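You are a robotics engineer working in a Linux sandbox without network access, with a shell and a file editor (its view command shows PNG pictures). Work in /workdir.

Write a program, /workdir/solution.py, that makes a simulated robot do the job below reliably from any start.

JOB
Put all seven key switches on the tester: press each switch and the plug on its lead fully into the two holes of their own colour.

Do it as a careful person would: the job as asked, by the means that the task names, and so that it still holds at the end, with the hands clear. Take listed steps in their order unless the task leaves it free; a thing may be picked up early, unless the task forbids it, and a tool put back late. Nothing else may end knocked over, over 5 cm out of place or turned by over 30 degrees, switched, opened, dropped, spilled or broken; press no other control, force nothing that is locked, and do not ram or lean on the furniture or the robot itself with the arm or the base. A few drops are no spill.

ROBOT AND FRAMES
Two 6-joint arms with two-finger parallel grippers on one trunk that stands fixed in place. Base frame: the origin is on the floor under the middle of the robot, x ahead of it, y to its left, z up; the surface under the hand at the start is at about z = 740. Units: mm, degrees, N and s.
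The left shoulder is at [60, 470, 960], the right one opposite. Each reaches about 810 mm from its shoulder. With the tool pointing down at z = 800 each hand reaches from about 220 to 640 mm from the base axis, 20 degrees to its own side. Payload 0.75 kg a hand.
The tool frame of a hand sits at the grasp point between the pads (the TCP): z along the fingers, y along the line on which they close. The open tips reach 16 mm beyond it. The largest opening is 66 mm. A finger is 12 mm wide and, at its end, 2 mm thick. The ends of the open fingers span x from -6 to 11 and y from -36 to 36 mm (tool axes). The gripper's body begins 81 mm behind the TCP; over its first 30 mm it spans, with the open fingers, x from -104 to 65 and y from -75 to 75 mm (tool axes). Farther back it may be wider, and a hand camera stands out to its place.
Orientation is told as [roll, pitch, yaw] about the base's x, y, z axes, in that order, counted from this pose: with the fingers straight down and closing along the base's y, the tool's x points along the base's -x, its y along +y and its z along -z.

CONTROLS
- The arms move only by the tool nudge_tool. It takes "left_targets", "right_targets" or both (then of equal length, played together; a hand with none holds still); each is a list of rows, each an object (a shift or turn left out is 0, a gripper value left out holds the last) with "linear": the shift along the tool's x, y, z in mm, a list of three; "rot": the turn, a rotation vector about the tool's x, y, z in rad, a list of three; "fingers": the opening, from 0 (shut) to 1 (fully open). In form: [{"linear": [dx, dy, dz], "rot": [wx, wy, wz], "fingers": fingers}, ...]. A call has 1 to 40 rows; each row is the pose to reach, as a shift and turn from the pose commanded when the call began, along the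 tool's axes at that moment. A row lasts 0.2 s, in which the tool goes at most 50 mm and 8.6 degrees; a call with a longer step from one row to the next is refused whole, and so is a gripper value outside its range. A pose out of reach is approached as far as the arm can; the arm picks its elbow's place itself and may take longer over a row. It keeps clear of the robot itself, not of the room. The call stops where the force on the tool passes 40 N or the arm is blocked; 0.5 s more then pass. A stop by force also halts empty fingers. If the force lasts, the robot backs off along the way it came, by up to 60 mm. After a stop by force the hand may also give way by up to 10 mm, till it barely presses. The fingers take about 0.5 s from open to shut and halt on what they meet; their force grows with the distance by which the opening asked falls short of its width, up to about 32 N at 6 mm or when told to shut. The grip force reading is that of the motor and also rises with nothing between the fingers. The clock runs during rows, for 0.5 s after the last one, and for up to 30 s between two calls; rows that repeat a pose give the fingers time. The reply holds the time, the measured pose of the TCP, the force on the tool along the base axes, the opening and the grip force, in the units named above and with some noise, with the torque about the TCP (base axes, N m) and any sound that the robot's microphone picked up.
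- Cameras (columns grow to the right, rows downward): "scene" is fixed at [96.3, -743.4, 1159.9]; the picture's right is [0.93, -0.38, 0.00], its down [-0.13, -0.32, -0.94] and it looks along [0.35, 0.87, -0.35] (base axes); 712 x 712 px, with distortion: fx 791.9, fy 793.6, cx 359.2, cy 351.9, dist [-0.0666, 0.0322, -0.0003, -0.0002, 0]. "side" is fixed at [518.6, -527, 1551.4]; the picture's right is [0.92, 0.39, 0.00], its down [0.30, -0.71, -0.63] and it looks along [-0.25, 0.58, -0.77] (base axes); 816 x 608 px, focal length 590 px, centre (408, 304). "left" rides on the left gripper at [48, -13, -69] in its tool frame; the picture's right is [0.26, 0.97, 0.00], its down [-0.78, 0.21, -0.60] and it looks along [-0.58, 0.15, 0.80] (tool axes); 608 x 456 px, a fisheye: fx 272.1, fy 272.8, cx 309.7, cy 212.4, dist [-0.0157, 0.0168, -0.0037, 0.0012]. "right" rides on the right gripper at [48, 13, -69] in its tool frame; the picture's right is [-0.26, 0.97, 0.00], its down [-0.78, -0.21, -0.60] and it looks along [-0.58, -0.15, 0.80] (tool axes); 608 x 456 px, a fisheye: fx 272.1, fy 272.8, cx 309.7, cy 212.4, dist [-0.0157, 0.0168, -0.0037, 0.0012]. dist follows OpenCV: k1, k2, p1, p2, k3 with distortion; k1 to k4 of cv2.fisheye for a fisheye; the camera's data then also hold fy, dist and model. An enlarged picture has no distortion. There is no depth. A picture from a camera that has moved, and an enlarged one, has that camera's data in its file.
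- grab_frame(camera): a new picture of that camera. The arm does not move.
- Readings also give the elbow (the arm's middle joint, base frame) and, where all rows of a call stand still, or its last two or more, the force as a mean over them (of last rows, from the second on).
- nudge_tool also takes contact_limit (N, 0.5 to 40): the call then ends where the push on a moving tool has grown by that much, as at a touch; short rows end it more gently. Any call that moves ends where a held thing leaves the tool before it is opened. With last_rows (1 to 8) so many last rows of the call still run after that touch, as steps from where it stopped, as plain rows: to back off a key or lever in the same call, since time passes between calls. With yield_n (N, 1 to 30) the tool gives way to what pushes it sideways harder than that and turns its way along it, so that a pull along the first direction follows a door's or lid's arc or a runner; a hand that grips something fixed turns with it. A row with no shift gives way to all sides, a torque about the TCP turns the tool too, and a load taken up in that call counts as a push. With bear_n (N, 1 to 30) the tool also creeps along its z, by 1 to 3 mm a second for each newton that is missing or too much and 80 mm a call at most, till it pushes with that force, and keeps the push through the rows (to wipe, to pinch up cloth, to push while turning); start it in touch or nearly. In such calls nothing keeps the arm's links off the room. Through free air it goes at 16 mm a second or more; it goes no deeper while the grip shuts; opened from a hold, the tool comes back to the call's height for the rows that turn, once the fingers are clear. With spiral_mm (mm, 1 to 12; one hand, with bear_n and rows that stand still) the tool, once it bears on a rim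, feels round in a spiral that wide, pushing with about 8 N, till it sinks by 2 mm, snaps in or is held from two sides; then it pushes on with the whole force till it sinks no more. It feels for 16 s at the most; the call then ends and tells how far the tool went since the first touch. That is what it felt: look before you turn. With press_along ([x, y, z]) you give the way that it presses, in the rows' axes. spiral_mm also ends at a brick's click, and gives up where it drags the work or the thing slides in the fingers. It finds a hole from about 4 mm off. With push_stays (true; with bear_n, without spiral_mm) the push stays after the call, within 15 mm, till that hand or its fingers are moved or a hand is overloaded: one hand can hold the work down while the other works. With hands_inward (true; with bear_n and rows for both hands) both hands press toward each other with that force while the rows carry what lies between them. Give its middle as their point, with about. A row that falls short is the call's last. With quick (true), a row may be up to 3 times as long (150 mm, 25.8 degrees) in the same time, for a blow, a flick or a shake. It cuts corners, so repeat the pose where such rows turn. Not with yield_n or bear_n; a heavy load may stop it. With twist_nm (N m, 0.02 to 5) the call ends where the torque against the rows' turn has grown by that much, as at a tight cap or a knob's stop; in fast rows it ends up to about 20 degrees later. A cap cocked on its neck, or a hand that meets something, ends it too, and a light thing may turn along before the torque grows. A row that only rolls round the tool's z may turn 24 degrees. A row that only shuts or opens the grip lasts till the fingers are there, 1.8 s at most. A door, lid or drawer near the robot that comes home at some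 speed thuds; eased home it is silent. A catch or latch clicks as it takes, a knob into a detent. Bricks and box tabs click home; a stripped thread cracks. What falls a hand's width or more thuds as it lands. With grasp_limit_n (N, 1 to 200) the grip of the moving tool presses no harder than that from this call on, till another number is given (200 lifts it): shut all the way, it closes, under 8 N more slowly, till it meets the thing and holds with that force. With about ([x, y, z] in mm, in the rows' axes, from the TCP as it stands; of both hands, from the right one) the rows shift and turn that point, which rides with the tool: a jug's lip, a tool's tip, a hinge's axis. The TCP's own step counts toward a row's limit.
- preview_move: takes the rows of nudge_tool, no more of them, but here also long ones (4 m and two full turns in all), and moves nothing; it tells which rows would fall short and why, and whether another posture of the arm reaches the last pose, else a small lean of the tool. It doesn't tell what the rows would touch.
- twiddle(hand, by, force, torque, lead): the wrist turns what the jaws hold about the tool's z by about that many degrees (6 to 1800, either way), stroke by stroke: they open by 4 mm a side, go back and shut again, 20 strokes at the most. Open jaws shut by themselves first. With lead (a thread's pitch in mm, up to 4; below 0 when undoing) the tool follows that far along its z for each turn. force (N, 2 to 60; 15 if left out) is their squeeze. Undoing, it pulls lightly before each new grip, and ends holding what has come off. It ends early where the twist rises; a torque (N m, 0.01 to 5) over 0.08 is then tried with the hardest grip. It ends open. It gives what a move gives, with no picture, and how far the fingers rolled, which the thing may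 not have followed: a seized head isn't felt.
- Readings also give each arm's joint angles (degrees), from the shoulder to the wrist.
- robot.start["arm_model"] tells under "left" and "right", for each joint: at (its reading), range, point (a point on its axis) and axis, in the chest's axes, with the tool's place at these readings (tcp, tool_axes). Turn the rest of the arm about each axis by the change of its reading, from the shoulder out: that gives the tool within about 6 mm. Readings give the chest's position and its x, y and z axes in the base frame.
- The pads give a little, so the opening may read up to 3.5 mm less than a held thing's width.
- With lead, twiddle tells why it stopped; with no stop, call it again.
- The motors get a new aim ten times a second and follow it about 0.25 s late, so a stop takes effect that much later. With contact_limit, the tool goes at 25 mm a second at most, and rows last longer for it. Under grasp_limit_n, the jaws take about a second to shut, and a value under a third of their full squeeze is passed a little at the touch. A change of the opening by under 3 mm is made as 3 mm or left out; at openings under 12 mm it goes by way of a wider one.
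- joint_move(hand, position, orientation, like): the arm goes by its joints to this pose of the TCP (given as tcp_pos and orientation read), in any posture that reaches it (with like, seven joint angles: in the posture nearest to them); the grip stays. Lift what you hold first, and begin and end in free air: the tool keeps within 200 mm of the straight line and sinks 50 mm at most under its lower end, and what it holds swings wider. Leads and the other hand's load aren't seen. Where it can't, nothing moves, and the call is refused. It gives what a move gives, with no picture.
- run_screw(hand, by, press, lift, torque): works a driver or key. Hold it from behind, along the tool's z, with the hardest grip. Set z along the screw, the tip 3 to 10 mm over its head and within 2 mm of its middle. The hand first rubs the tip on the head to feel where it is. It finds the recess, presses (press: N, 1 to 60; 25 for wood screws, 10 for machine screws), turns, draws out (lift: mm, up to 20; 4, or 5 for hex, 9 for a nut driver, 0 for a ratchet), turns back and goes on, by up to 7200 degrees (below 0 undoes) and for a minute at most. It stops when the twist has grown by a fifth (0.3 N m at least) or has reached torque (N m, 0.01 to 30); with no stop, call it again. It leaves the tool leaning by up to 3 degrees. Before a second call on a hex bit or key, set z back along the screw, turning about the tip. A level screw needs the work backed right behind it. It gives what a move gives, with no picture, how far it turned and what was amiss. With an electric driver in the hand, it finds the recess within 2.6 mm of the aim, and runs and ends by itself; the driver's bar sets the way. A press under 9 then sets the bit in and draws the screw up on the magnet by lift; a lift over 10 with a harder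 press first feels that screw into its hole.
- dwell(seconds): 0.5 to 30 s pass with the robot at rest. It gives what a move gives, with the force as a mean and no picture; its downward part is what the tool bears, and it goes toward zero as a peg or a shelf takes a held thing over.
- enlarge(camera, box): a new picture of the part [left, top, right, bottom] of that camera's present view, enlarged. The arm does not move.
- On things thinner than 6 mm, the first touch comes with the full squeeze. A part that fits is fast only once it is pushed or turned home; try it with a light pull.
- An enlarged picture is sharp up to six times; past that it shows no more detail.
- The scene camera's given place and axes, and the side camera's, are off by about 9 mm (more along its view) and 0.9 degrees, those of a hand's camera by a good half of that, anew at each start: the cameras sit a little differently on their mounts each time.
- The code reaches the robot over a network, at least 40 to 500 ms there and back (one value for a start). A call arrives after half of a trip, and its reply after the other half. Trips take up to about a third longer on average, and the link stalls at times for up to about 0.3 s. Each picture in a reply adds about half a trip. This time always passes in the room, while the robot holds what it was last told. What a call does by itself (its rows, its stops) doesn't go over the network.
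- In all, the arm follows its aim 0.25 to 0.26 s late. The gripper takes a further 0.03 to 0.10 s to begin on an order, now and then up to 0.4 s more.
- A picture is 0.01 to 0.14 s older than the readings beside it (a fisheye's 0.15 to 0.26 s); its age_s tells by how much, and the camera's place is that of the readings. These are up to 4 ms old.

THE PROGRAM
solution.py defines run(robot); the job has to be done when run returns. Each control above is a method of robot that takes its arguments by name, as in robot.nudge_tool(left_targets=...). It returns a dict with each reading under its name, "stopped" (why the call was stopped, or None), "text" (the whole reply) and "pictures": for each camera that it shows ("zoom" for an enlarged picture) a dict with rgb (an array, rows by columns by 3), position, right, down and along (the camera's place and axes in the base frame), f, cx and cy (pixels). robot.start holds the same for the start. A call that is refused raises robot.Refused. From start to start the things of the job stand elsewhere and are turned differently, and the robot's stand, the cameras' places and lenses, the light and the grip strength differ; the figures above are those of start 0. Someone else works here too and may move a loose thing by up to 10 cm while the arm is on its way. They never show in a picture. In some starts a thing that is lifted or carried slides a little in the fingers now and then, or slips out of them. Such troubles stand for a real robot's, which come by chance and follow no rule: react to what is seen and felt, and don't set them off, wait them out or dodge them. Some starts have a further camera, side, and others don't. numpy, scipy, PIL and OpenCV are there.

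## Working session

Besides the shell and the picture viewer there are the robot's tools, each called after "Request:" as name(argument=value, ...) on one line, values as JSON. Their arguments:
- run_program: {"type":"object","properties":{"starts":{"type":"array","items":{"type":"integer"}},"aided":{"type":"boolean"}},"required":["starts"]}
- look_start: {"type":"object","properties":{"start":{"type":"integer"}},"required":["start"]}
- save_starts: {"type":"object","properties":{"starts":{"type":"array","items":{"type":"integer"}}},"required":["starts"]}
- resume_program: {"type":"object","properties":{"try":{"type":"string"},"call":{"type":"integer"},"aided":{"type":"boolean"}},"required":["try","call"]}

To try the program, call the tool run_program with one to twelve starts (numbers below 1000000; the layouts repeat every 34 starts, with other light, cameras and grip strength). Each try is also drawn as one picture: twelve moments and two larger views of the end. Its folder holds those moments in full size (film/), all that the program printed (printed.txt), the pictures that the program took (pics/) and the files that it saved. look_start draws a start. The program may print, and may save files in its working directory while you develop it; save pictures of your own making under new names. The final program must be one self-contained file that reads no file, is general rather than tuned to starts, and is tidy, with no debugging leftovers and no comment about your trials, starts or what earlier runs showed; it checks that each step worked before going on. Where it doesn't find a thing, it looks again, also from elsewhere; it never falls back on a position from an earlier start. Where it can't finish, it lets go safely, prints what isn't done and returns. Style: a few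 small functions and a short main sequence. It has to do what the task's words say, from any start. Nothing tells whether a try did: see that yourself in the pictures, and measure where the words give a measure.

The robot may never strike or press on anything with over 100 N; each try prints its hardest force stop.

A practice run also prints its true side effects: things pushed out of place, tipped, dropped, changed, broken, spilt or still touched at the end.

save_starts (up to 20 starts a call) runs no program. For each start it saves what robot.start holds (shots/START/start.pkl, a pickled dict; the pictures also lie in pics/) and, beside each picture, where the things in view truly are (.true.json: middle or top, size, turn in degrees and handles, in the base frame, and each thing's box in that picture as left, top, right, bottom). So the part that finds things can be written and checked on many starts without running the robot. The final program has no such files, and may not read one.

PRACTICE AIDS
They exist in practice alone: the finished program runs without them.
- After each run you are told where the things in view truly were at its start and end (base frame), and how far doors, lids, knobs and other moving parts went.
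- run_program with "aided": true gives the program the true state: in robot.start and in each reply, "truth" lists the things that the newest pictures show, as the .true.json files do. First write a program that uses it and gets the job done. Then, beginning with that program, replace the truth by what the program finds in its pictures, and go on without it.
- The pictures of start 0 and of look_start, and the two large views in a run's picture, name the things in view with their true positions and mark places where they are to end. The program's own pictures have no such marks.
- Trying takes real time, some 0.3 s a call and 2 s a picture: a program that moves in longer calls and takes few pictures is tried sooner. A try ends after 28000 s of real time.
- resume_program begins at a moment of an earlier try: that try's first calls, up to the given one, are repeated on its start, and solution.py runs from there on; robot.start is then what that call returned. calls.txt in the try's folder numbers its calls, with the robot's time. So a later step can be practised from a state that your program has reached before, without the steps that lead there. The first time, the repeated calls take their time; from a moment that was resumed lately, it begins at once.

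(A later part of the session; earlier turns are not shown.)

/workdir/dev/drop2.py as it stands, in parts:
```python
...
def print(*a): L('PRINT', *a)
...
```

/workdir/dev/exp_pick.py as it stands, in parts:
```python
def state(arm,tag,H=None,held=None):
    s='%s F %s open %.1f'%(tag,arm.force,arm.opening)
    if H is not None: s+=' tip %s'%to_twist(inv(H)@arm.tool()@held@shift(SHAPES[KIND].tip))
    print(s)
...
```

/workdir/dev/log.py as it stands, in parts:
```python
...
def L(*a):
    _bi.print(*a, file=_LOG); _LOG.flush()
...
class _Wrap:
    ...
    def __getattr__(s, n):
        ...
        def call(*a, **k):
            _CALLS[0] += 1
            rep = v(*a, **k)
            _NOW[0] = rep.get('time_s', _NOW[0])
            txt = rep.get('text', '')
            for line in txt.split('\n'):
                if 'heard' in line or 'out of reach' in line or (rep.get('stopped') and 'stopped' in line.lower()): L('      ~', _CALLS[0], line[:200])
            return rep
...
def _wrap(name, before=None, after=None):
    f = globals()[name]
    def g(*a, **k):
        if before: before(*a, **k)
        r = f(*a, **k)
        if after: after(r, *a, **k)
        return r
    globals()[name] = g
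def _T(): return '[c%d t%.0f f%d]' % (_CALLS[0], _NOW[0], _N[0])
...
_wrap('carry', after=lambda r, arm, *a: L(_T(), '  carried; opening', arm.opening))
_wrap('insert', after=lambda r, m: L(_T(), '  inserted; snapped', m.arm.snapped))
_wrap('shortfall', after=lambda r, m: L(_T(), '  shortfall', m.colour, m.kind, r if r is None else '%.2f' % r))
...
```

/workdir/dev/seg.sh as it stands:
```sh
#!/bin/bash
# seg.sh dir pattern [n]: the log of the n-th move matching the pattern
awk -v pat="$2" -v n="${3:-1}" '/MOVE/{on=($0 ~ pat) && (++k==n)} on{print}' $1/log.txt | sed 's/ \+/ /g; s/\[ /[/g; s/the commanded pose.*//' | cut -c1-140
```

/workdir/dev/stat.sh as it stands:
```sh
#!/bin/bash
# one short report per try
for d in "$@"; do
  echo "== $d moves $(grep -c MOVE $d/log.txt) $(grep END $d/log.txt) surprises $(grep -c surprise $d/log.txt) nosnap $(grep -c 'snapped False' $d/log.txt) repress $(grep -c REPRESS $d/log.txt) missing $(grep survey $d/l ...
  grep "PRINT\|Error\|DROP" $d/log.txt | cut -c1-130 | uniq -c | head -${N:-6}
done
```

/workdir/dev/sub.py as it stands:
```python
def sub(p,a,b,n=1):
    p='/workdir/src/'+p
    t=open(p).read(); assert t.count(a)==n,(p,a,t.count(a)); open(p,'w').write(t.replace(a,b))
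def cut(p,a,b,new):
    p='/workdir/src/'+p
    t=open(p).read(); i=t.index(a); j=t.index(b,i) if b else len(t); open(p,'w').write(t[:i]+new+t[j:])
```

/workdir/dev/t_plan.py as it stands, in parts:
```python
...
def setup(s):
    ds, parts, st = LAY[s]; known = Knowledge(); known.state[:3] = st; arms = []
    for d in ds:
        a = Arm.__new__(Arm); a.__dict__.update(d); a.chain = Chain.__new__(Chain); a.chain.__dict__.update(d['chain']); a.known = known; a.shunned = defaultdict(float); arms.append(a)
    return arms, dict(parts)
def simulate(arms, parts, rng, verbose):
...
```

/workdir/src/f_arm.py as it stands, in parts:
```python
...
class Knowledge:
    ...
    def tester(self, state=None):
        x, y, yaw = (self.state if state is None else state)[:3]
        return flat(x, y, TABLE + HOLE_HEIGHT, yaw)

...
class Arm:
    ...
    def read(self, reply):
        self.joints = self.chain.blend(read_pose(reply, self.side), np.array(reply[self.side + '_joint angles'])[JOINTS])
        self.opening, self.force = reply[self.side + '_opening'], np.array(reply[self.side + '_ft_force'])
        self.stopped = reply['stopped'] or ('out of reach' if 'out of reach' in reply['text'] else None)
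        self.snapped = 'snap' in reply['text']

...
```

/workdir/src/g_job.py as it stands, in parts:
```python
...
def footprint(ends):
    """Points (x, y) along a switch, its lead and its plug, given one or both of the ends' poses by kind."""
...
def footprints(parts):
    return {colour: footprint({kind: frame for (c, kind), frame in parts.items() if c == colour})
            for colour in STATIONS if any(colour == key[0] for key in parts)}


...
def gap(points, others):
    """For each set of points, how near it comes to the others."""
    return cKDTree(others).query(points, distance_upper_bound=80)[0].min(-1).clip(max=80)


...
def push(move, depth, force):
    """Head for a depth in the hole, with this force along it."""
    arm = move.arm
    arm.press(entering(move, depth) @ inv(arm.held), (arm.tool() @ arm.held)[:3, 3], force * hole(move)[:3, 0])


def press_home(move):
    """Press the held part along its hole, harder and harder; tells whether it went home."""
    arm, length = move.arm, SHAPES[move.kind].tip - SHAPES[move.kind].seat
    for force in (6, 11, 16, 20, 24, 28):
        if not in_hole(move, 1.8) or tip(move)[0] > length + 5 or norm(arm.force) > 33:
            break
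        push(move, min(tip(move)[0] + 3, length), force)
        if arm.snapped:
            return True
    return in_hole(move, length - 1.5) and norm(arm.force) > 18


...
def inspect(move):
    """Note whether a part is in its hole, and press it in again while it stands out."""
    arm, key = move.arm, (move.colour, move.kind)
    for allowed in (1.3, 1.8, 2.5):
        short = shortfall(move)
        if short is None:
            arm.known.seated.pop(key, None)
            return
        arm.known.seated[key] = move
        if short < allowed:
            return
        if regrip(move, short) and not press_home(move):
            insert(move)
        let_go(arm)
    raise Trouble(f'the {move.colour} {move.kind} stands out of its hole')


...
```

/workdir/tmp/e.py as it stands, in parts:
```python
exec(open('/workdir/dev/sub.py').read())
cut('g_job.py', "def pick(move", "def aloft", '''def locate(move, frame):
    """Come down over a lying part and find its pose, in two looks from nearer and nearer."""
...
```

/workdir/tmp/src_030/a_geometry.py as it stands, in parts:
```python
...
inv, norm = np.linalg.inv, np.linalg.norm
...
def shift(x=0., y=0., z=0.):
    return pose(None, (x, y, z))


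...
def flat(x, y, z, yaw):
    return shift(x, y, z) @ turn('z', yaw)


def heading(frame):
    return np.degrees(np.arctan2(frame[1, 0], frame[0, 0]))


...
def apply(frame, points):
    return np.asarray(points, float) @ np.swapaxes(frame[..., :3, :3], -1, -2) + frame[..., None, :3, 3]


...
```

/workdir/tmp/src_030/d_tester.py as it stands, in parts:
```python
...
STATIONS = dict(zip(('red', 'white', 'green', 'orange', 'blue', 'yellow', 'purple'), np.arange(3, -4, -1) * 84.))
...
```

```bash
cd /workdir && dev/seg.sh runs/030_start30 "red switch.*HOME" | grep -A3 "press\|snap" | head -12; dev/seg.sh runs/030_start29 "blue switch.*HOME" | grep "press\|snap"; dev/seg.sh runs/030_start32 "red switch.*HOME" | grep "press\|snap"; grep -B12 -A3 REPRESS runs/030_start32/log.txt | cut -c1-120 | grep -v sight; dev/seg.sh runs/030_start22 "blue plug.*HOME" | grep "press\|snap"; cat dev/t_press.py
```

```text
 c89 press tip [8.07 0.24 -0.23] F [-11.7 4.1 7.8] op 18.9
 ~ 90 heard: snap
 c90 press tip [12.39 -0.04 -0.77] F [-12.8 2.9 3. ] op 18.9
[c90 t196 f25] inserted; snapped True
[c93 t202 f25] let go
 sight f26 agree 0.93 n 227 tool moved [0. 0.01 -0.27]
 fit_part f26 agree 0.86 [-1.21 -0.15 -0.03 -1.27 -0.29 -0.19]
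 c433 press tip [4.87 -0.28 -1.23] F [1. 6.1 -1.8] op 18.9
 c434 press tip [8.25 -0.31 -1.24] F [-13.7 -3.6 1.7] op 18.9
 ~ 435 heard: snap
 c435 press tip [12.22 -0.34 -1.39] F [-17. -0.5 0.1] op 18.9
[c435 t837 f125] inserted; snapped True
 c89 press tip [8.02 -0.78 -0.58] F [-15.1 3.9 3.5] op 18.9
 ~ 90 heard: snap
 c90 press tip [11.4 -0.47 -0.54] F [-12.6 3. 0.5] op 18.9
[c90 t234 f25] inserted; snapped True
    fit_part f170 agree 0.80 [ 0.01 -0.04 -0.02  0.01  0.04  0.09]
[c670 t1579 f170]   shortfall purple plug -0.01
    fit_part f171 agree 0.85 [-1.43 -0.06  0.01  0.49 -0.17  0.1 ]
[c673 t1586 f171]   shortfall red switch 1.43
[c677 t1596 f171]   picked; opening 18.9 off [-0.89  0.   -0.35] force [-1.7 -0.7  1. ]
      c678 press tip [12.21 -0.71 -0.56] F [-12.7   2.1   0.8] op 18.9
      c679 press tip [12.72 -0.72 -0.59] F [-11.6  -4.3   2.5] op 18.9
      c680 press tip [12.77 -0.64 -0.46] F [-15.1  -3.6   2.9] op 18.9
      c681 press tip [12.85 -0.64 -0.53] F [-21.   -0.3   2.6] op 18.9
      c682 press tip [13.04 -0.5  -0.52] F [-22.   -3.7   3.4] op 18.9
      c683 press tip [13.27 -0.2  -0.41] F [-25.   -8.    3.5] op 18.9
[c683 t1609 f171]   REPRESS True
[c686 t1618 f171]   let go
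    fit_part f172 agree 0.85 [-0.28 -0.24  0.02  0.37 -0.15  0.46]
 c506 press tip [5.51 0.17 -0.35] F [-9.5 -1.4 2. ] op 11.9
 ~ 507 heard: snap
 c507 press tip [9.84 0.26 -0.35] F [-13.7 -2.3 2. ] op 11.9
[c507 t1130 f129] inserted; snapped True
import sys,re,numpy as np
rows=[]
for run in sys.argv[1:]:
    cur=None
    for l in open(run+'/log.txt'):
        m=re.search(r'MOVE (\w+) (\w+) (\w+) p(-?\d+) .*HOME \((.*?) (.*?) .*roll (-?\d+)',l)
        if m: cur=dict(m=m.groups(),p=[],n=0,run=run[-7:]); rows.append(cur)
        m=re.search(r'c\d+ (follow|press) tip \[(.*?)\] F \[(.*?)\]',l)
        if m and cur:
            t,F=[np.array(g.split(),float) for g in m.groups()[1:]]
            if m.group(1)=='press': cur['p'].append((t,F))
            elif t[0]<-10: cur['n']+=1
for kind in('switch','plug'):
    R=[r for r in rows if r['m'][2]==kind and len(r['p'])>1]
    print(kind,len(R),'attempts',np.bincount([r['n'] for r in R]),'presses',np.bincount([len(r['p']) for r in R]))
    print(' last depth before snap',np.percentile([r['p'][-2][0][0] for r in R],(5,50,95)).round(1),'F',np.percentile([np.linalg.norm(r['p'][-2][1]) for r in R],(5,50,75,95,100)).round(1),'after',np.percentile([r['p'][-1][0][0] for r in R],(5,50,95)).round(1))
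    for r in sorted(R,key=lambda r:-max(np.linalg.norm(F) for t,F in r['p']))[:7]:
        print('  ',r['run'],*r['m'],'n',r['n'],' '.join('%.1f/%.0f'%(t[0],np.linalg.norm(F)) for t,F in r['p'][-6:]))
```

```bash
cd /workdir && python3 - <<'E'
exec(open('dev/sub.py').read())
sub('g_job.py', '''        if arm.snapped:
            return True
''', '''        if arm.snapped:
            push(move, length, max(force, 18))
            return True
''')
sub('g_job.py', "(1.3, 1.8, 2.5)", "(1, 1.6, 2.5)")
sub('g_job.py', '"""Press the held part along its hole, harder and harder; tells whether it went home."""', '"""Press the held part along its hole, harder and harder, and once more after its snap; tells whether it went home."""')
E
python3 - <<'E'
t=open('/workdir/dev/log.py').read()
t=t.replace("_wrap('insert', after=lambda r, m: L(_T(), '  inserted; snapped', m.arm.snapped))","_SN = [0]\n_wrap('insert', before=lambda m: _SN.__setitem__(0, 0), after=lambda r, m: L(_T(), '  inserted; snapped', bool(_SN[0])))")
t=t.replace("            for line in txt.split","            if 'snap' in txt: _SN[0] = 1\n            for line in txt.split")
open('/workdir/dev/log.py','w').write(t)
E
rm -rf runs/029_*/pics runs/031_*/pics; python3 dev/build.py dev/hooks.py dev/log.py
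```

```text
(no output)
```

Request:
run_program(starts=[34,35,36,37,38,40,41,46,51,53,58,65])

```text
start 34: the program ran to its end; ended at 1329 s after 681 calls; force stops 0; side effects: none; picture: runs/032_start34/film.png
truly, at the start (base frame, mm): red switch lead middle [353.0, -39.0, 744.0]; red key switch middle [421.0, -19.0, 750.0], turned -96.0 degrees; red test plug middle [418.0, -71.0, 746.0], turned -96.0 degrees; white switch lead middle [335.0, 385.0, 744.0]; white key switch middle [391.0, 430.0, 750.0], turned -74.0 degrees; white test plug middle [407.0, 380.0, 746.0], turned -74.0 degrees; green switch lead middle [315.0, -119.0, 744.0]; green key switch middle [386.0, -125.0, 750.0], turned -117.0 degrees; green test plug middle [364.0, -172.0, 746.0], turned -117.0 degrees; orange switch lead middle [326.0, 244.0, 744.0]; orange key switch middle [368.0, 302.0, 750.0], turned -58.0 degrees; orange test plug middle [397.0, 259.0, 746.0], turned -58.0 degrees; blue switch lead middle [339.0, -276.0, 744.0]; blue key switch middle [403.0, -245.0, 750.0], turned -86.0 degrees; blue test plug middle [409.0, -297.0, 746.0], turned -86.0 degrees; yellow switch lead middle [377.0, 64.0, 744.0]
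truly, at the end (base frame, mm): red switch lead middle [427.0, 326.0, 767.0]; red key switch middle [490.0, 351.0, 777.0], turned -86.0 degrees; red test plug middle [495.0, 311.0, 777.0], turned -86.0 degrees; white switch lead middle [433.0, 241.0, 766.0]; white key switch middle [496.0, 267.0, 777.0], turned -86.0 degrees; white test plug middle [501.0, 227.0, 777.0], turned -86.0 degrees; green switch lead middle [439.0, 158.0, 768.0]; green key switch middle [502.0, 183.0, 777.0], turned -86.0 degrees; green test plug middle [507.0, 144.0, 777.0], turned -86.0 degrees; orange switch lead middle [446.0, 74.0, 766.0]; orange key switch middle [508.0, 100.0, 777.0], turned -86.0 degrees; orange test plug middle [513.0, 60.0, 777.0], turned -86.0 degrees; blue switch lead middle [451.0, -8.0, 766.0]; blue key switch middle [514.0, 16.0, 777.0], turned -86.0 degrees; blue test plug middle [519.0, -24.0, 777.0], turned -85.0 degrees; yellow switch lead middle [458.0, -92.0, 765.0]

start 35: the program ran to its end; ended at 1330 s after 701 calls; force stops 0; side effects: none; picture: runs/032_start35/film.png
truly, at the start (base frame, mm): red switch lead middle [359.0, -135.0, 744.0]; red key switch middle [427.0, -115.0, 750.0], turned -96.0 degrees; red test plug middle [424.0, -167.0, 746.0], turned -96.0 degrees; white switch lead middle [307.0, 311.0, 744.0]; white key switch middle [368.0, 349.0, 750.0], turned -81.0 degrees; white test plug middle [378.0, 298.0, 746.0], turned -81.0 degrees; green switch lead middle [299.0, -223.0, 744.0]; green key switch middle [371.0, -217.0, 750.0], turned -107.0 degrees; green test plug middle [357.0, -267.0, 746.0], turned -107.0 degrees; orange switch lead middle [301.0, 171.0, 744.0]; orange key switch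 middle [359.0, 213.0, 750.0], turned -76.0 degrees; orange test plug middle [373.0, 163.0, 746.0], turned -76.0 degrees; blue switch lead middle [345.0, -359.0, 744.0]; blue key switch middle [406.0, -323.0, 750.0], turned -81.0 degrees; blue test plug middle [416.0, -374.0, 746.0], turned -81.0 degrees; yellow switch lead middle [285.0, -9.0, 744.0]
truly, at the end (base frame, mm): red switch lead middle [409.0, 194.0, 766.0]; red key switch middle [471.0, 221.0, 777.0], turned -85.0 degrees; red test plug middle [476.0, 182.0, 777.0], turned -85.0 degrees; white switch lead middle [416.0, 110.0, 766.0]; white key switch middle [479.0, 138.0, 777.0], turned -85.0 degrees; white test plug middle [484.0, 98.0, 777.0], turned -84.0 degrees; green switch lead middle [424.0, 29.0, 766.0]; green key switch middle [486.0, 54.0, 777.0], turned -85.0 degrees; green test plug middle [492.0, 14.0, 777.0], turned -85.0 degrees; orange switch lead middle [432.0, -58.0, 765.0]; orange key switch middle [494.0, -30.0, 777.0], turned -85.0 degrees; orange test plug middle [500.0, -69.0, 777.0], turned -84.0 degrees; blue switch lead middle [439.0, -138.0, 767.0]; blue key switch middle [502.0, -113.0, 777.0], turned -85.0 degrees; blue test plug middle [507.0, -153.0, 777.0], turned -84.0 degrees; yellow switch lead middle [447.0, -224.0, 766.0]

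start 36: the program ran to its end; ended at 1204 s after 666 calls; force stops 0; side effects: none; picture: runs/032_start36/film.png
truly, at the start (base frame, mm): red switch lead middle [231.0, -144.0, 744.0]; red key switch middle [295.0, -114.0, 750.0], turned -86.0 degrees; red test plug middle [300.0, -165.0, 746.0], turned -86.0 degrees; white switch lead middle [371.0, 318.0, 744.0]; white key switch middle [406.0, 380.0, 750.0], turned -52.0 degrees; white test plug middle [440.0, 340.0, 746.0], turned -52.0 degrees; green switch lead middle [264.0, -214.0, 744.0]; green key switch middle [336.0, -222.0, 750.0], turned -118.0 degrees; green test plug middle [312.0, -269.0, 746.0], turned -118.0 degrees; orange switch lead middle [284.0, 211.0, 744.0]; orange key switch middle [355.0, 203.0, 750.0], turned -119.0 degrees; orange test plug middle [331.0, 157.0, 746.0], turned -119.0 degrees; blue switch lead middle [365.0, -396.0, 744.0]; blue key switch middle [434.0, -410.0, 750.0], turned -124.0 degrees; blue test plug middle [407.0, -455.0, 746.0], turned -124.0 degrees; yellow switch lead middle [341.0, -103.0, 744.0]
truly, at the end (base frame, mm): red switch lead middle [403.0, 246.0, 766.0]; red key switch middle [466.0, 270.0, 777.0], turned -88.0 degrees; red test plug middle [470.0, 230.0, 777.0], turned -87.0 degrees; white switch lead middle [407.0, 163.0, 764.0]; white key switch middle [470.0, 186.0, 777.0], turned -88.0 degrees; white test plug middle [473.0, 146.0, 777.0], turned -87.0 degrees; green switch lead middle [410.0, 80.0, 766.0]; green key switch middle [473.0, 102.0, 777.0], turned -87.0 degrees; green test plug middle [477.0, 62.0, 777.0], turned -88.0 degrees; orange switch lead middle [414.0, -6.0, 765.0]; orange key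 switch middle [477.0, 18.0, 777.0], turned -88.0 degrees; orange test plug middle [480.0, -22.0, 777.0], turned -87.0 degrees; blue switch lead middle [417.0, -90.0, 766.0]; blue key switch middle [481.0, -66.0, 777.0], turned -88.0 degrees; blue test plug middle [484.0, -106.0, 777.0], turned -87.0 degrees; yellow switch lead middle [422.0, -164.0, 767.0]

start 37: the program ran to its end; ended at 1455 s after 710 calls; force stops 0; side effects: none; picture: runs/032_start37/film.png
truly, at the start (base frame, mm): red switch lead middle [422.0, 24.0, 744.0]; red key switch middle [495.0, 24.0, 750.0], turned -115.0 degrees; red test plug middle [475.0, -24.0, 746.0], turned -115.0 degrees; white switch lead middle [343.0, 435.0, 744.0]; white key switch middle [409.0, 463.0, 750.0], turned -90.0 degrees; white test plug middle [411.0, 411.0, 746.0], turned -90.0 degrees; green switch lead middle [273.0, -121.0, 744.0]; green key switch middle [327.0, -73.0, 750.0], turned -71.0 degrees; green test plug middle [345.0, -122.0, 746.0], turned -71.0 degrees; orange switch lead middle [429.0, 240.0, 744.0]; orange key switch middle [482.0, 286.0, 750.0], turned -73.0 degrees; orange test plug middle [502.0, 238.0, 746.0], turned -71.0 degrees; blue switch lead middle [317.0, -203.0, 744.0]; blue key switch middle [388.0, -197.0, 750.0], turned -107.0 degrees; blue test plug middle [374.0, -247.0, 746.0], turned -107.0 degrees; yellow switch lead middle [347.0, 53.0, 744.0]
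truly, at the end (base frame, mm): red switch lead middle [467.0, 390.0, 767.0]; red key switch middle [531.0, 414.0, 777.0], turned -89.0 degrees; red test plug middle [534.0, 374.0, 777.0], turned -89.0 degrees; white switch lead middle [468.0, 308.0, 765.0]; white key switch middle [533.0, 330.0, 777.0], turned -89.0 degrees; white test plug middle [535.0, 290.0, 777.0], turned -89.0 degrees; green switch lead middle [469.0, 225.0, 766.0]; green key switch middle [534.0, 246.0, 777.0], turned -89.0 degrees; green test plug middle [536.0, 206.0, 777.0], turned -89.0 degrees; orange switch lead middle [471.0, 141.0, 765.0]; orange key switch middle [535.0, 162.0, 777.0], turned -89.0 degrees; orange test plug middle [537.0, 122.0, 777.0], turned -89.0 degrees; blue switch lead middle [472.0, 58.0, 768.0]; blue key switch middle [536.0, 78.0, 777.0], turned -90.0 degrees; blue test plug middle [538.0, 38.0, 777.0], turned -89.0 degrees; yellow switch lead middle [473.0, -29.0, 766.0]

start 38: the program ran to its end; ended at 1337 s after 698 calls; force stops 0; side effects: none; picture: runs/032_start38/film.png
truly, at the start (base frame, mm): red switch lead middle [216.0, -168.0, 744.0]; red key switch middle [265.0, -117.0, 750.0], turned -65.0 degrees; red test plug middle [288.0, -163.0, 746.0], turned -65.0 degrees; white switch lead middle [347.0, 409.0, 744.0]; white key switch middle [418.0, 406.0, 750.0], turned -115.0 degrees; white test plug middle [398.0, 358.0, 746.0], turned -115.0 degrees; green switch lead middle [232.0, -289.0, 744.0]; green key switch middle [274.0, -231.0, 750.0], turned -59.0 degrees; green test plug middle [303.0, -275.0, 746.0], turned -59.0 degrees; orange switch lead middle [258.0, 160.0, 744.0]; orange key switch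 middle [303.0, 215.0, 750.0], turned -62.0 degrees; orange test plug middle [329.0, 170.0, 746.0], turned -62.0 degrees; blue switch lead middle [347.0, -424.0, 744.0]; blue key switch middle [384.0, -363.0, 750.0], turned -54.0 degrees; blue test plug middle [416.0, -404.0, 746.0], turned -54.0 degrees; yellow switch lead middle [223.0, -62.0, 744.0]
truly, at the end (base frame, mm): red switch lead middle [308.0, 232.0, 766.0]; red key switch middle [370.0, 261.0, 777.0], turned -84.0 degrees; red test plug middle [376.0, 221.0, 777.0], turned -83.0 degrees; white switch lead middle [318.0, 149.0, 765.0]; white key switch middle [380.0, 177.0, 777.0], turned -84.0 degrees; white test plug middle [386.0, 138.0, 777.0], turned -83.0 degrees; green switch lead middle [327.0, 67.0, 766.0]; green key switch middle [389.0, 94.0, 777.0], turned -84.0 degrees; green test plug middle [395.0, 54.0, 777.0], turned -83.0 degrees; orange switch lead middle [337.0, -19.0, 766.0]; orange key switch middle [399.0, 10.0, 777.0], turned -84.0 degrees; orange test plug middle [405.0, -29.0, 777.0], turned -83.0 degrees; blue switch lead middle [347.0, -101.0, 766.0]; blue key switch middle [408.0, -73.0, 777.0], turned -84.0 degrees; blue test plug middle [415.0, -113.0, 777.0], turned -83.0 degrees; yellow switch lead middle [356.0, -184.0, 765.0]

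start 40: the program ran to its end; ended at 1338 s after 683 calls; force stops 0; side effects: none; picture: runs/032_start40/film.png
truly, at the start (base frame, mm): red switch lead middle [261.0, -79.0, 744.0]; red key switch middle [333.0, -76.0, 750.0], turned -110.0 degrees; red test plug middle [317.0, -125.0, 746.0], turned -110.0 degrees; white switch lead middle [259.0, 313.0, 744.0]; white key switch middle [316.0, 356.0, 750.0], turned -75.0 degrees; white test plug middle [331.0, 307.0, 746.0], turned -75.0 degrees; green switch lead middle [235.0, -184.0, 744.0]; green key switch middle [307.0, -185.0, 750.0], turned -113.0 degrees; green test plug middle [288.0, -234.0, 746.0], turned -113.0 degrees; orange switch lead middle [320.0, 247.0, 744.0]; orange key switch middle [391.0, 255.0, 750.0], turned -105.0 degrees; orange test plug middle [379.0, 205.0, 746.0], turned -105.0 degrees; blue switch lead middle [323.0, -350.0, 744.0]; blue key switch middle [368.0, -295.0, 750.0], turned -61.0 degrees; blue test plug middle [394.0, -340.0, 746.0], turned -61.0 degrees; yellow switch lead middle [257.0, 41.0, 744.0]
truly, at the end (base frame, mm): red switch lead middle [387.0, 268.0, 768.0]; red key switch middle [453.0, 287.0, 777.0], turned -92.0 degrees; red test plug middle [454.0, 246.0, 777.0], turned -91.0 degrees; white switch lead middle [386.0, 183.0, 765.0]; white key switch middle [451.0, 203.0, 777.0], turned -92.0 degrees; white test plug middle [451.0, 163.0, 777.0], turned -91.0 degrees; green switch lead middle [383.0, 101.0, 766.0]; green key switch middle [448.0, 119.0, 777.0], turned -92.0 degrees; green test plug middle [449.0, 78.0, 777.0], turned -91.0 degrees; orange switch lead middle [381.0, 14.0, 765.0]; orange key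 switch middle [446.0, 35.0, 777.0], turned -92.0 degrees; orange test plug middle [447.0, -5.0, 777.0], turned -91.0 degrees; blue switch lead middle [379.0, -67.0, 766.0]; blue key switch middle [444.0, -49.0, 777.0], turned -92.0 degrees; blue test plug middle [444.0, -89.0, 777.0], turned -91.0 degrees; yellow switch lead middle [376.0, -152.0, 766.0]

start 41: the program ran to its end; ended at 1250 s after 691 calls; force stops 0; side effects: none; picture: runs/032_start41/film.png
truly, at the start (base frame, mm): red switch lead middle [327.0, -180.0, 744.0]; red key switch middle [390.0, -147.0, 750.0], turned -84.0 degrees; red test plug middle [396.0, -198.0, 746.0], turned -84.0 degrees; white switch lead middle [282.0, 302.0, 744.0]; white key switch middle [353.0, 311.0, 750.0], turned -105.0 degrees; white test plug middle [341.0, 260.0, 746.0], turned -105.0 degrees; green switch lead middle [237.0, -327.0, 744.0]; green key switch middle [282.0, -271.0, 750.0], turned -61.0 degrees; green test plug middle [309.0, -316.0, 746.0], turned -61.0 degrees; orange switch lead middle [315.0, 144.0, 744.0]; orange key switch middle [382.0, 170.0, 750.0], turned -91.0 degrees; orange test plug middle [383.0, 118.0, 746.0], turned -91.0 degrees; blue switch lead middle [287.0, -406.0, 744.0]; blue key switch middle [344.0, -364.0, 750.0], turned -77.0 degrees; blue test plug middle [358.0, -415.0, 746.0], turned -76.0 degrees; yellow switch lead middle [242.0, -137.0, 744.0]
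truly, at the end (base frame, mm): red switch lead middle [395.0, 124.0, 765.0]; red key switch middle [458.0, 149.0, 777.0], turned -87.0 degrees; red test plug middle [462.0, 109.0, 777.0], turned -86.0 degrees; white switch lead middle [399.0, 39.0, 767.0]; white key switch middle [463.0, 65.0, 777.0], turned -87.0 degrees; white test plug middle [467.0, 25.0, 777.0], turned -87.0 degrees; green switch lead middle [404.0, -42.0, 766.0]; green key switch middle [468.0, -19.0, 777.0], turned -87.0 degrees; green test plug middle [472.0, -59.0, 777.0], turned -86.0 degrees; orange switch lead middle [410.0, -126.0, 764.0]; orange key switch middle [473.0, -103.0, 777.0], turned -87.0 degrees; orange test plug middle [477.0, -143.0, 777.0], turned -86.0 degrees; blue switch lead middle [414.0, -211.0, 766.0]; blue key switch middle [478.0, -187.0, 777.0], turned -87.0 degrees; blue test plug middle [482.0, -226.0, 777.0], turned -87.0 degrees; yellow switch lead middle [420.0, -295.0, 765.0]

start 46: the program ran to its end; ended at 1288 s after 714 calls; force stops 0; side effects: none; picture: runs/032_start46/film.png
truly, at the start (base frame, mm): red switch lead middle [300.0, -199.0, 744.0]; red key switch middle [364.0, -162.0, 750.0], turned -81.0 degrees; red test plug middle [369.0, -216.0, 746.0], turned -80.0 degrees; white switch lead middle [411.0, 353.0, 744.0]; white key switch middle [478.0, 376.0, 750.0], turned -93.0 degrees; white test plug middle [477.0, 324.0, 746.0], turned -93.0 degrees; green switch lead middle [259.0, -290.0, 744.0]; green key switch middle [322.0, -256.0, 750.0], turned -84.0 degrees; green test plug middle [329.0, -308.0, 746.0], turned -84.0 degrees; orange switch lead middle [325.0, 127.0, 744.0]; orange key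 switch middle [391.0, 154.0, 750.0], turned -90.0 degrees; orange test plug middle [393.0, 102.0, 746.0], turned -90.0 degrees; blue switch lead middle [338.0, -392.0, 744.0]; blue key switch middle [400.0, -357.0, 750.0], turned -83.0 degrees; blue test plug middle [408.0, -409.0, 746.0], turned -83.0 degrees; yellow switch lead middle [296.0, -118.0, 744.0]
truly, at the end (base frame, mm): red switch lead middle [409.0, 216.0, 766.0]; red key switch middle [474.0, 234.0, 777.0], turned -93.0 degrees; red test plug middle [474.0, 193.0, 777.0], turned -92.0 degrees; white switch lead middle [405.0, 131.0, 765.0]; white key switch middle [470.0, 150.0, 777.0], turned -93.0 degrees; white test plug middle [470.0, 109.0, 777.0], turned -92.0 degrees; green switch lead middle [401.0, 49.0, 765.0]; green key switch middle [466.0, 66.0, 777.0], turned -93.0 degrees; green test plug middle [466.0, 26.0, 777.0], turned -93.0 degrees; orange switch lead middle [397.0, -37.0, 765.0]; orange key switch middle [462.0, -18.0, 777.0], turned -93.0 degrees; orange test plug middle [462.0, -58.0, 777.0], turned -92.0 degrees; blue switch lead middle [393.0, -119.0, 766.0]; blue key switch middle [459.0, -102.0, 777.0], turned -93.0 degrees; blue test plug middle [458.0, -142.0, 777.0], turned -93.0 degrees; yellow switch lead middle [389.0, -204.0, 765.0]

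start 51: the program ran to its end; ended at 1296 s after 705 calls; force stops 0; side effects: none; picture: runs/032_start51/film.png
truly, at the start (base frame, mm): red switch lead middle [293.0, -151.0, 744.0]; red key switch middle [351.0, -109.0, 750.0], turned -75.0 degrees; red test plug middle [365.0, -159.0, 746.0], turned -75.0 degrees; white switch lead middle [290.0, 322.0, 744.0]; white key switch middle [361.0, 335.0, 750.0], turned -102.0 degrees; white test plug middle [351.0, 284.0, 746.0], turned -102.0 degrees; green switch lead middle [260.0, -264.0, 744.0]; green key switch middle [326.0, -236.0, 750.0], turned -89.0 degrees; green test plug middle [328.0, -288.0, 746.0], turned -89.0 degrees; orange switch lead middle [311.0, 163.0, 744.0]; orange key switch middle [367.0, 208.0, 750.0], turned -73.0 degrees; orange test plug middle [383.0, 158.0, 746.0], turned -73.0 degrees; blue switch lead middle [389.0, -374.0, 744.0]; blue key switch middle [459.0, -385.0, 750.0], turned -121.0 degrees; blue test plug middle [434.0, -430.0, 746.0], turned -121.0 degrees; yellow switch lead middle [295.0, -33.0, 744.0]
truly, at the end (base frame, mm): red switch lead middle [421.0, 240.0, 765.0]; red key switch middle [487.0, 252.0, 777.0], turned -96.0 degrees; red test plug middle [485.0, 212.0, 777.0], turned -96.0 degrees; white switch lead middle [412.0, 154.0, 765.0]; white key switch middle [479.0, 169.0, 777.0], turned -96.0 degrees; white test plug middle [476.0, 129.0, 777.0], turned -96.0 degrees; green switch lead middle [403.0, 73.0, 766.0]; green key switch middle [470.0, 85.0, 777.0], turned -96.0 degrees; green test plug middle [467.0, 45.0, 777.0], turned -96.0 degrees; orange switch lead middle [395.0, -13.0, 765.0]; orange key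 switch middle [461.0, 2.0, 777.0], turned -96.0 degrees; orange test plug middle [459.0, -38.0, 777.0], turned -96.0 degrees; blue switch lead middle [386.0, -95.0, 765.0]; blue key switch middle [452.0, -82.0, 777.0], turned -96.0 degrees; blue test plug middle [450.0, -122.0, 777.0], turned -96.0 degrees; yellow switch lead middle [377.0, -180.0, 765.0]

start 53: the program ran to its end; ended at 1212 s after 654 calls; force stops 0; side effects: none; picture: runs/032_start53/film.png
truly, at the start (base frame, mm): red switch lead middle [263.0, -124.0, 744.0]; red key switch middle [333.0, -117.0, 750.0], turned -106.0 degrees; red test plug middle [320.0, -168.0, 746.0], turned -106.0 degrees; white switch lead middle [260.0, 295.0, 744.0]; white key switch middle [322.0, 330.0, 750.0], turned -83.0 degrees; white test plug middle [330.0, 279.0, 746.0], turned -83.0 degrees; green switch lead middle [247.0, -244.0, 744.0]; green key switch middle [312.0, -216.0, 750.0], turned -89.0 degrees; green test plug middle [315.0, -268.0, 746.0], turned -89.0 degrees; orange switch lead middle [259.0, 148.0, 744.0]; orange key switch middle [302.0, 205.0, 750.0], turned -59.0 degrees; orange test plug middle [330.0, 161.0, 746.0], turned -59.0 degrees; blue switch lead middle [389.0, -402.0, 744.0]; blue key switch middle [459.0, -409.0, 750.0], turned -118.0 degrees; blue test plug middle [437.0, -456.0, 746.0], turned -118.0 degrees; yellow switch lead middle [308.0, -11.0, 744.0]
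truly, at the end (base frame, mm): red switch lead middle [415.0, 225.0, 767.0]; red key switch middle [482.0, 237.0, 777.0], turned -97.0 degrees; red test plug middle [479.0, 197.0, 777.0], turned -97.0 degrees; white switch lead middle [405.0, 140.0, 766.0]; white key switch middle [472.0, 154.0, 777.0], turned -97.0 degrees; white test plug middle [468.0, 114.0, 777.0], turned -97.0 degrees; green switch lead middle [394.0, 58.0, 766.0]; green key switch middle [461.0, 70.0, 777.0], turned -97.0 degrees; green test plug middle [458.0, 30.0, 777.0], turned -97.0 degrees; orange switch lead middle [384.0, -27.0, 765.0]; orange key switch middle [451.0, -13.0, 777.0], turned -97.0 degrees; orange test plug middle [447.0, -53.0, 777.0], turned -97.0 degrees; blue switch lead middle [374.0, -109.0, 766.0]; blue key switch middle [440.0, -96.0, 777.0], turned -97.0 degrees; blue test plug middle [437.0, -136.0, 777.0], turned -97.0 degrees; yellow switch lead middle [363.0, -192.0, 765.0]

start 58: the program ran to its end; ended at 1163 s after 622 calls; force stops 0; side effects: none; picture: runs/032_start58/film.png
truly, at the start (base frame, mm): red switch lead middle [372.0, -148.0, 744.0]; red key switch middle [413.0, -90.0, 750.0], turned -57.0 degrees; red test plug middle [443.0, -132.0, 746.0], turned -57.0 degrees; white switch lead middle [415.0, 400.0, 744.0]; white key switch middle [484.0, 384.0, 750.0], turned -126.0 degrees; white test plug middle [455.0, 340.0, 746.0], turned -126.0 degrees; green switch lead middle [368.0, -235.0, 744.0]; green key switch middle [438.0, -217.0, 750.0], turned -98.0 degrees; green test plug middle [432.0, -269.0, 746.0], turned -98.0 degrees; orange switch lead middle [370.0, 167.0, 744.0]; orange key switch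 middle [425.0, 167.0, 750.0], turned -93.0 degrees; orange test plug middle [425.0, 115.0, 746.0], turned -93.0 degrees; blue switch lead middle [326.0, -368.0, 744.0]; blue key switch middle [362.0, -306.0, 750.0], turned -52.0 degrees; blue test plug middle [395.0, -346.0, 746.0], turned -52.0 degrees; yellow switch lead middle [242.0, 20.0, 744.0]
truly, at the end (base frame, mm): red switch lead middle [410.0, 245.0, 766.0]; red key switch middle [474.0, 266.0, 777.0], turned -89.0 degrees; red test plug middle [477.0, 226.0, 777.0], turned -89.0 degrees; white switch lead middle [411.0, 160.0, 766.0]; white key switch middle [476.0, 182.0, 777.0], turned -89.0 degrees; white test plug middle [478.0, 142.0, 777.0], turned -89.0 degrees; green switch lead middle [412.0, 77.0, 765.0]; green key switch middle [476.0, 98.0, 777.0], turned -89.0 degrees; green test plug middle [479.0, 58.0, 777.0], turned -89.0 degrees; orange switch lead middle [421.0, 13.0, 767.0]; orange key switch middle [478.0, 14.0, 777.0], turned -89.0 degrees; orange test plug middle [480.0, -26.0, 777.0], turned -89.0 degrees; blue switch lead middle [415.0, -89.0, 767.0]; blue key switch middle [479.0, -70.0, 777.0], turned -89.0 degrees; blue test plug middle [481.0, -110.0, 777.0], turned -89.0 degrees; yellow switch lead middle [415.0, -176.0, 767.0]

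start 65: the program ran to its end; ended at 1389 s after 638 calls; force stops 0; side effects: none; picture: runs/032_start65/film.png
truly, at the start (base frame, mm): red switch lead middle [415.0, -111.0, 744.0]; red key switch middle [471.0, -99.0, 750.0], turned -83.0 degrees; red test plug middle [479.0, -150.0, 746.0], turned -83.0 degrees; white switch lead middle [307.0, 382.0, 744.0]; white key switch middle [354.0, 436.0, 750.0], turned -64.0 degrees; white test plug middle [379.0, 390.0, 746.0], turned -64.0 degrees; green switch lead middle [301.0, -109.0, 744.0]; green key switch middle [372.0, -104.0, 750.0], turned -109.0 degrees; green test plug middle [357.0, -154.0, 746.0], turned -108.0 degrees; orange switch lead middle [268.0, 282.0, 744.0]; orange key switch middle [337.0, 300.0, 750.0], turned -97.0 degrees; orange test plug middle [332.0, 248.0, 746.0], turned -97.0 degrees; blue switch lead middle [406.0, -290.0, 744.0]; blue key switch middle [476.0, -275.0, 750.0], turned -101.0 degrees; blue test plug middle [468.0, -327.0, 746.0], turned -101.0 degrees; yellow switch lead middle [372.0, -17.0, 744.0]
truly, at the end (base frame, mm): red switch lead middle [474.0, 367.0, 767.0]; red key switch middle [531.0, 370.0, 777.0], turned -90.0 degrees; red test plug middle [533.0, 329.0, 777.0], turned -89.0 degrees; white switch lead middle [467.0, 263.0, 766.0]; white key switch middle [532.0, 286.0, 777.0], turned -90.0 degrees; white test plug middle [534.0, 245.0, 777.0], turned -89.0 degrees; green switch lead middle [468.0, 180.0, 767.0]; green key switch middle [533.0, 202.0, 777.0], turned -89.0 degrees; green test plug middle [535.0, 161.0, 777.0], turned -89.0 degrees; orange switch lead middle [469.0, 94.0, 767.0]; orange key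 switch middle [534.0, 118.0, 777.0], turned -90.0 degrees; orange test plug middle [536.0, 77.0, 777.0], turned -89.0 degrees; blue switch lead middle [471.0, 14.0, 766.0]; blue key switch middle [535.0, 34.0, 777.0], turned -90.0 degrees; blue test plug middle [537.0, -6.0, 777.0], turned -89.0 degrees; yellow switch lead middle [472.0, -69.0, 765.0]
```

```bash
cd /workdir; dev/stat.sh runs/032_*; python3 dev/t_land3.py runs/032_*; python3 dev/t_press.py runs/032_* | cut -c1-140; grep -h "located; tilt" runs/032_*/log.txt runs/030_*/log.txt | awk '{print $6}' | sort -n | uniq -c | tr '\n' ' '; grep -h "MOVE.*HOME" runs/032_*/log.txt | grep -o "cost [0-9.]*" | sort -k2 -n | tail -5 | tr '\n' ' '
```

```text
== runs/032_start34 moves 19 [c681 t1329 f188] END surprises 0 nosnap 0 repress 0 missing 0 maxshort -0.34 0.40 
== runs/032_start35 moves 19 [c701 t1330 f188] END surprises 0 nosnap 0 repress 0 missing 0 maxshort -0.77 0.51 
== runs/032_start36 moves 18 [c666 t1204 f182] END surprises 0 nosnap 0 repress 0 missing 0 maxshort -0.39 0.34 
== runs/032_start37 moves 20 [c710 t1455 f194] END surprises 0 nosnap 0 repress 0 missing 0 maxshort -0.86 0.26 
== runs/032_start38 moves 18 [c698 t1337 f184] END surprises 0 nosnap 0 repress 0 missing 0 maxshort -0.28 0.34 
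== runs/032_start40 moves 19 [c683 t1338 f188] END surprises 0 nosnap 0 repress 0 missing 0 maxshort -0.69 0.26 
== runs/032_start41 moves 19 [c691 t1250 f188] END surprises 0 nosnap 0 repress 0 missing 0 maxshort -0.28 0.28 
== runs/032_start46 moves 19 [c714 t1288 f190] END surprises 0 nosnap 0 repress 0 missing 0 maxshort -0.35 0.28 
== runs/032_start51 moves 19 [c705 t1296 f196] END surprises 0 nosnap 0 repress 0 missing 0 maxshort -0.33 0.22 
== runs/032_start53 moves 18 [c654 t1212 f182] END surprises 0 nosnap 0 repress 0 missing 0 maxshort -0.28 0.34 
== runs/032_start58 moves 17 [c622 t1163 f176] END surprises 0 nosnap 0 repress 0 missing 0 maxshort -0.31 0.66 
== runs/032_start65 moves 17 [c638 t1389 f176] END surprises 0 nosnap 0 repress 0 missing 0 maxshort -0.45 0.47 
to   left  p 10 r  0 drawn    0    0 nose -0  mate  -17  -44   12 32_start58 at 520 532 0
to   right p 15 r  0 drawn    0    0 nose 30  mate   -9  -36   15 32_start65 at 281 96 40
to left 29 [-12.94 -62.25 -14.43] [5.2  4.92 6.87]
to right 24 [-15.01 -60.14  -9.91] [5.15 6.23 7.31]
HOME left 39 [-11.12 -61.49 -11.57] [ 6.77  5.42 10.4 ]
HOME right 45 [-17.38 -64.47 -19.28] [6.4  3.91 8.17]
switch 84 attempts [ 0 63  6  8  2  2  2  0  1] presses [ 0  0  0 13 64  6  1]
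 last depth before snap [12.1 13.6 14.4] F [14.7 20.5 22.7 25.9 32. ] after [13.  13.6 14.5]
   start51 right green switch 25 464 88 25 n 3 4.9/13 7.8/16 9.7/25 13.7/32 13.6/18
   start58 left orange switch 20 470 9 -10 n 3 6.8/11 9.2/26 13.4/26 13.4/30
   start38 right green switch 5 380 85 25 n 8 3.8/10 6.0/9 7.9/21 9.1/25 13.2/26 13.3/29
   start40 left red switch 35 446 284 15 n 1 7.1/16 11.7/15 12.5/29
   start46 right yellow switch 10 451 -181 0 n 1 8.1/13 12.4/15 13.6/28
   start34 left green switch 40 490 179 5 n 1 8.0/19 13.0/19 13.0/27
   start58 left white switch 10 470 177 0 n 1 6.6/4 9.1/23 13.5/27 13.4/13
plug 84 attempts [ 2 69  8  4  0  1] presses [ 0  0  0 20 61  3]
 last depth before snap [ 9.9 10.9 11.8] F [13.5 19.  22.1 24.3 27.5] after [10.2 11.  11.9]
   start35 left green plug 25 486 15 -5 n 1 3.7/10 6.5/22 10.9/28 11.1/16
   start51 right blue plug 20 454 -120 5 n 2 4.0/9 6.4/19 11.1/27 11.0/15
   start38 left white plug 20 387 130 5 n 0 4.0/16 10.5/14 10.7/27
   start51 right orange plug 35 462 -36 15 n 1 5.6/9 6.8/21 11.2/26 11.1/14
   start41 left white plug 30 462 28 0 n 1 4.5/10 7.6/26 11.4/17 11.4/16
   start37 left blue plug 30 537 36 -5 n 1 5.7/20 7.1/25 11.2/24 11.3/13
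   start58 left green plug 30 481 53 0 n 1 5.3/13 7.2/25 11.0/17 11.0/14
    206 0     188 1      14 2       2 4       2 5       1 6 cost 0.91 cost 0.92 cost 0.94 cost 0.96 cost 0.96 
```

View /workdir/runs/032_start65/film.png

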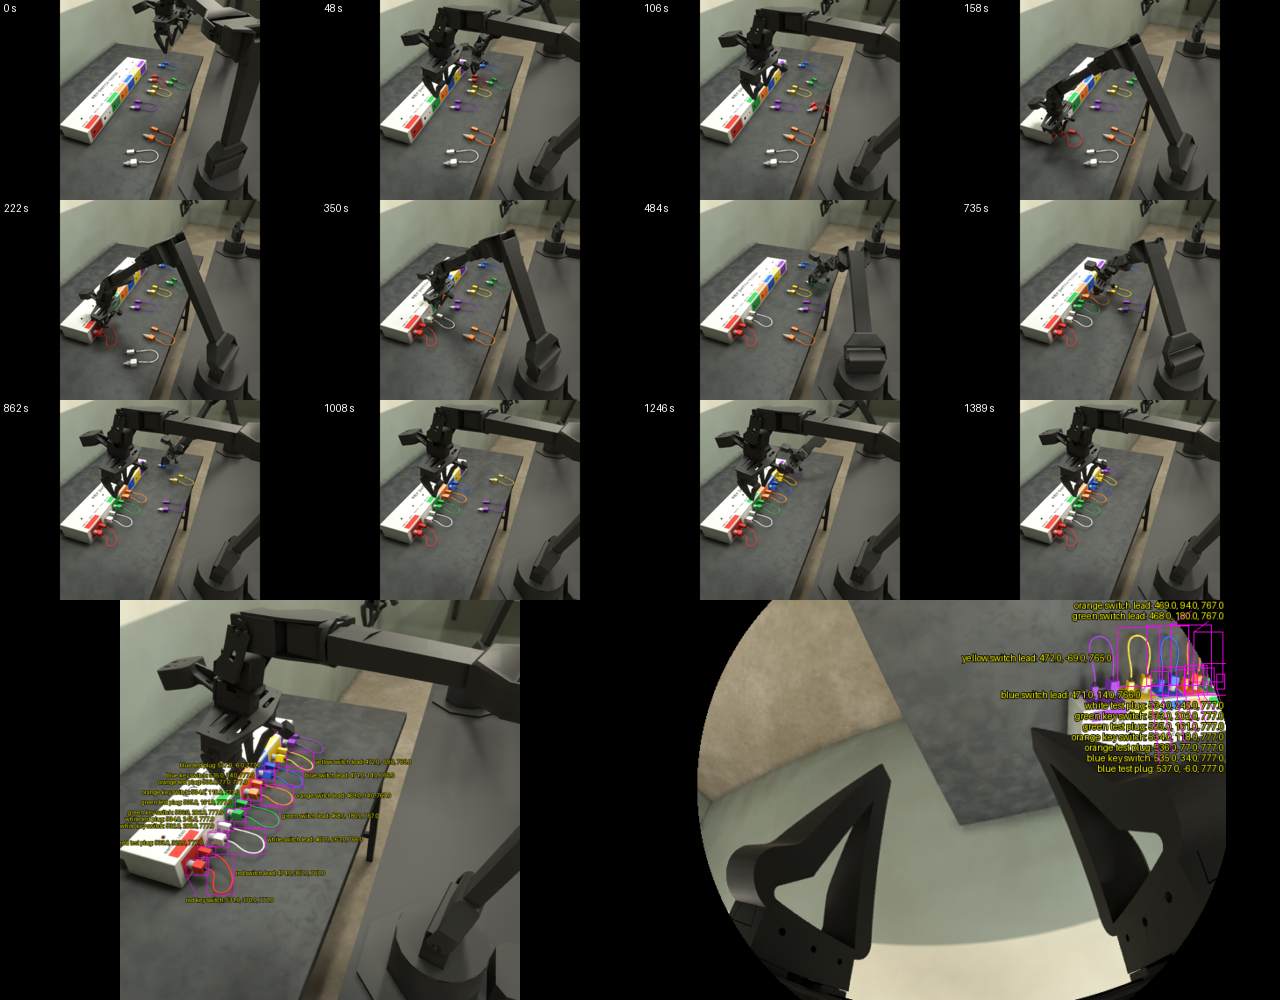

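```bash
cd /workdir && cat > dev/t_synth.py <<'E'
exec(open('dev/t_path.py').read().split("seed = int(sys.argv[1])")[0])
REL = defaultdict(list); T = []
for s in range(34):
    arms, parts = setup(s); t = arms[0].known.tester(); T.append(arms[0].known.state[:3].copy())
    for c in STATIONS: f = parts[c, 'switch']; REL[c].append((f[0, 3] - t[0, 3], f[1, 3] - t[1, 3], heading(f)))
T = np.array(T)
if sys.argv[1] == 'show':
    print(np.percentile(T, (0, 50, 100), axis=0))
    for c in STATIONS: print(c, np.percentile(REL[c], (0, 50, 100), axis=0).T.round().tolist())
    sys.exit()
for n in eval(sys.argv[1]):
    rng = np.random.default_rng(n); arms, _ = setup(n % 34); known = arms[0].known
    known.state[:3] = [T[rng.integers(34), k] + rng.normal(0, s) for k, s in enumerate((8, 12, 1))]; t = known.tester(); parts = {}
    for c in rng.permutation(list(STATIONS)):
        c = str(c)
        for _ in range(3000):
            x, y, yaw = [REL[c][rng.integers(34)][k] + rng.normal(0, s * (1 + _ / 200)) for k, s in enumerate((8, 8, 3))]
            f = flat(t[0, 3] + x, t[1, 3] + y, 750, np.clip(yaw, -42, 42)); ends = {'switch': f, 'plug': f @ shift(0, -52, -3.5)}; pts = footprint(ends)
            if apply(inv(t), np.c_[pts, 0 * pts[:, 0]])[:, 0].max() < -8 and f[0, 3] > 255 and all(gap(pts, o) > 14 for o in footprints(parts).values()): break
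        parts.update({(c, k): v for k, v in ends.items()})
    r = simulate(arms, parts, rng, False)
    if r[0] < 14 or len(r[2].split()) > 17: print(n, known.state[:3].round(), r, flush=True)
print(len(ALL), 'moves')
E
export OMP_NUM_THREADS=1 OPENBLAS_NUM_THREADS=1; python3 dev/t_synth.py show; (timeout 550 python3 dev/t_synth.py "range(0,120,2)" > tmp/p0.txt 2>&1 & timeout 550 python3 dev/t_synth.py "range(1,120,2)" > tmp/p1.txt 2>&1; wait); cat tmp/p0.txt tmp/p1.txt | cut -c1-200 | head -40
```

```text
[[ 405.41 -117.38  -10.  ]
 [ 496.95   -4.      2.  ]
 [ 563.    140.     12.  ]]
red [[-243.0, -123.0, -28.0], [-200.0, -89.0, -27.0], [-32.0, 6.0, 33.0]]
white [[-228.0, -112.0, 4.0], [226.0, 386.0, 456.0], [-36.0, 1.0, 37.0]]
green [[-216.0, -154.0, -51.0], [-239.0, -204.0, -18.0], [-30.0, 3.0, 35.0]]
orange [[-222.0, -116.0, -42.0], [151.0, 241.0, 321.0], [-37.0, 0.0, 34.0]]
blue [[-198.0, -96.0, -1.0], [-429.0, -330.0, -247.0], [-33.0, -2.0, 38.0]]
yellow [[-281.0, -137.0, -67.0], [-85.0, 28.0, 116.0], [-34.0, 5.0, 35.0]]
purple [[-237.0, -138.0, -53.0], [22.0, 132.0, 185.0], [-35.0, 2.0, 34.0]]
   j5 10 locate j4 95 take jump 66 miss 0.0 0.0 left orange switch 40 [366. 478.] -46 None
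Traceback (most recent call last):
  File "/workdir/dev/t_synth.py", line 21, in <module>
    r = simulate(arms, parts, rng, False)
  File "<string>", line 13, in simulate
  File "<string>", line 28, in next_move
KeyError: ('red', 'switch')
   j5 9 locate j4 107 take jump 69 miss 0.0 0.0 right purple switch 40 [ 334. -514.] 32 None
   j5 24 carry j4 113 lay_down jump 15 miss 0.0 0.0 right purple switch 40 [379.  92.] 14 (array([ 446., -410.]), 40)
   j5 10 locate j4 101 take jump 64 miss 0.0 0.0 left orange switch 40 [345. 482.] -42 None
Traceback (most recent call last):
  File "/workdir/dev/t_synth.py", line 21, in <module>
    r = simulate(arms, parts, rng, False)
  File "<string>", line 13, in simulate
  File "<string>", line 28, in next_move
KeyError: ('white', 'switch')
```

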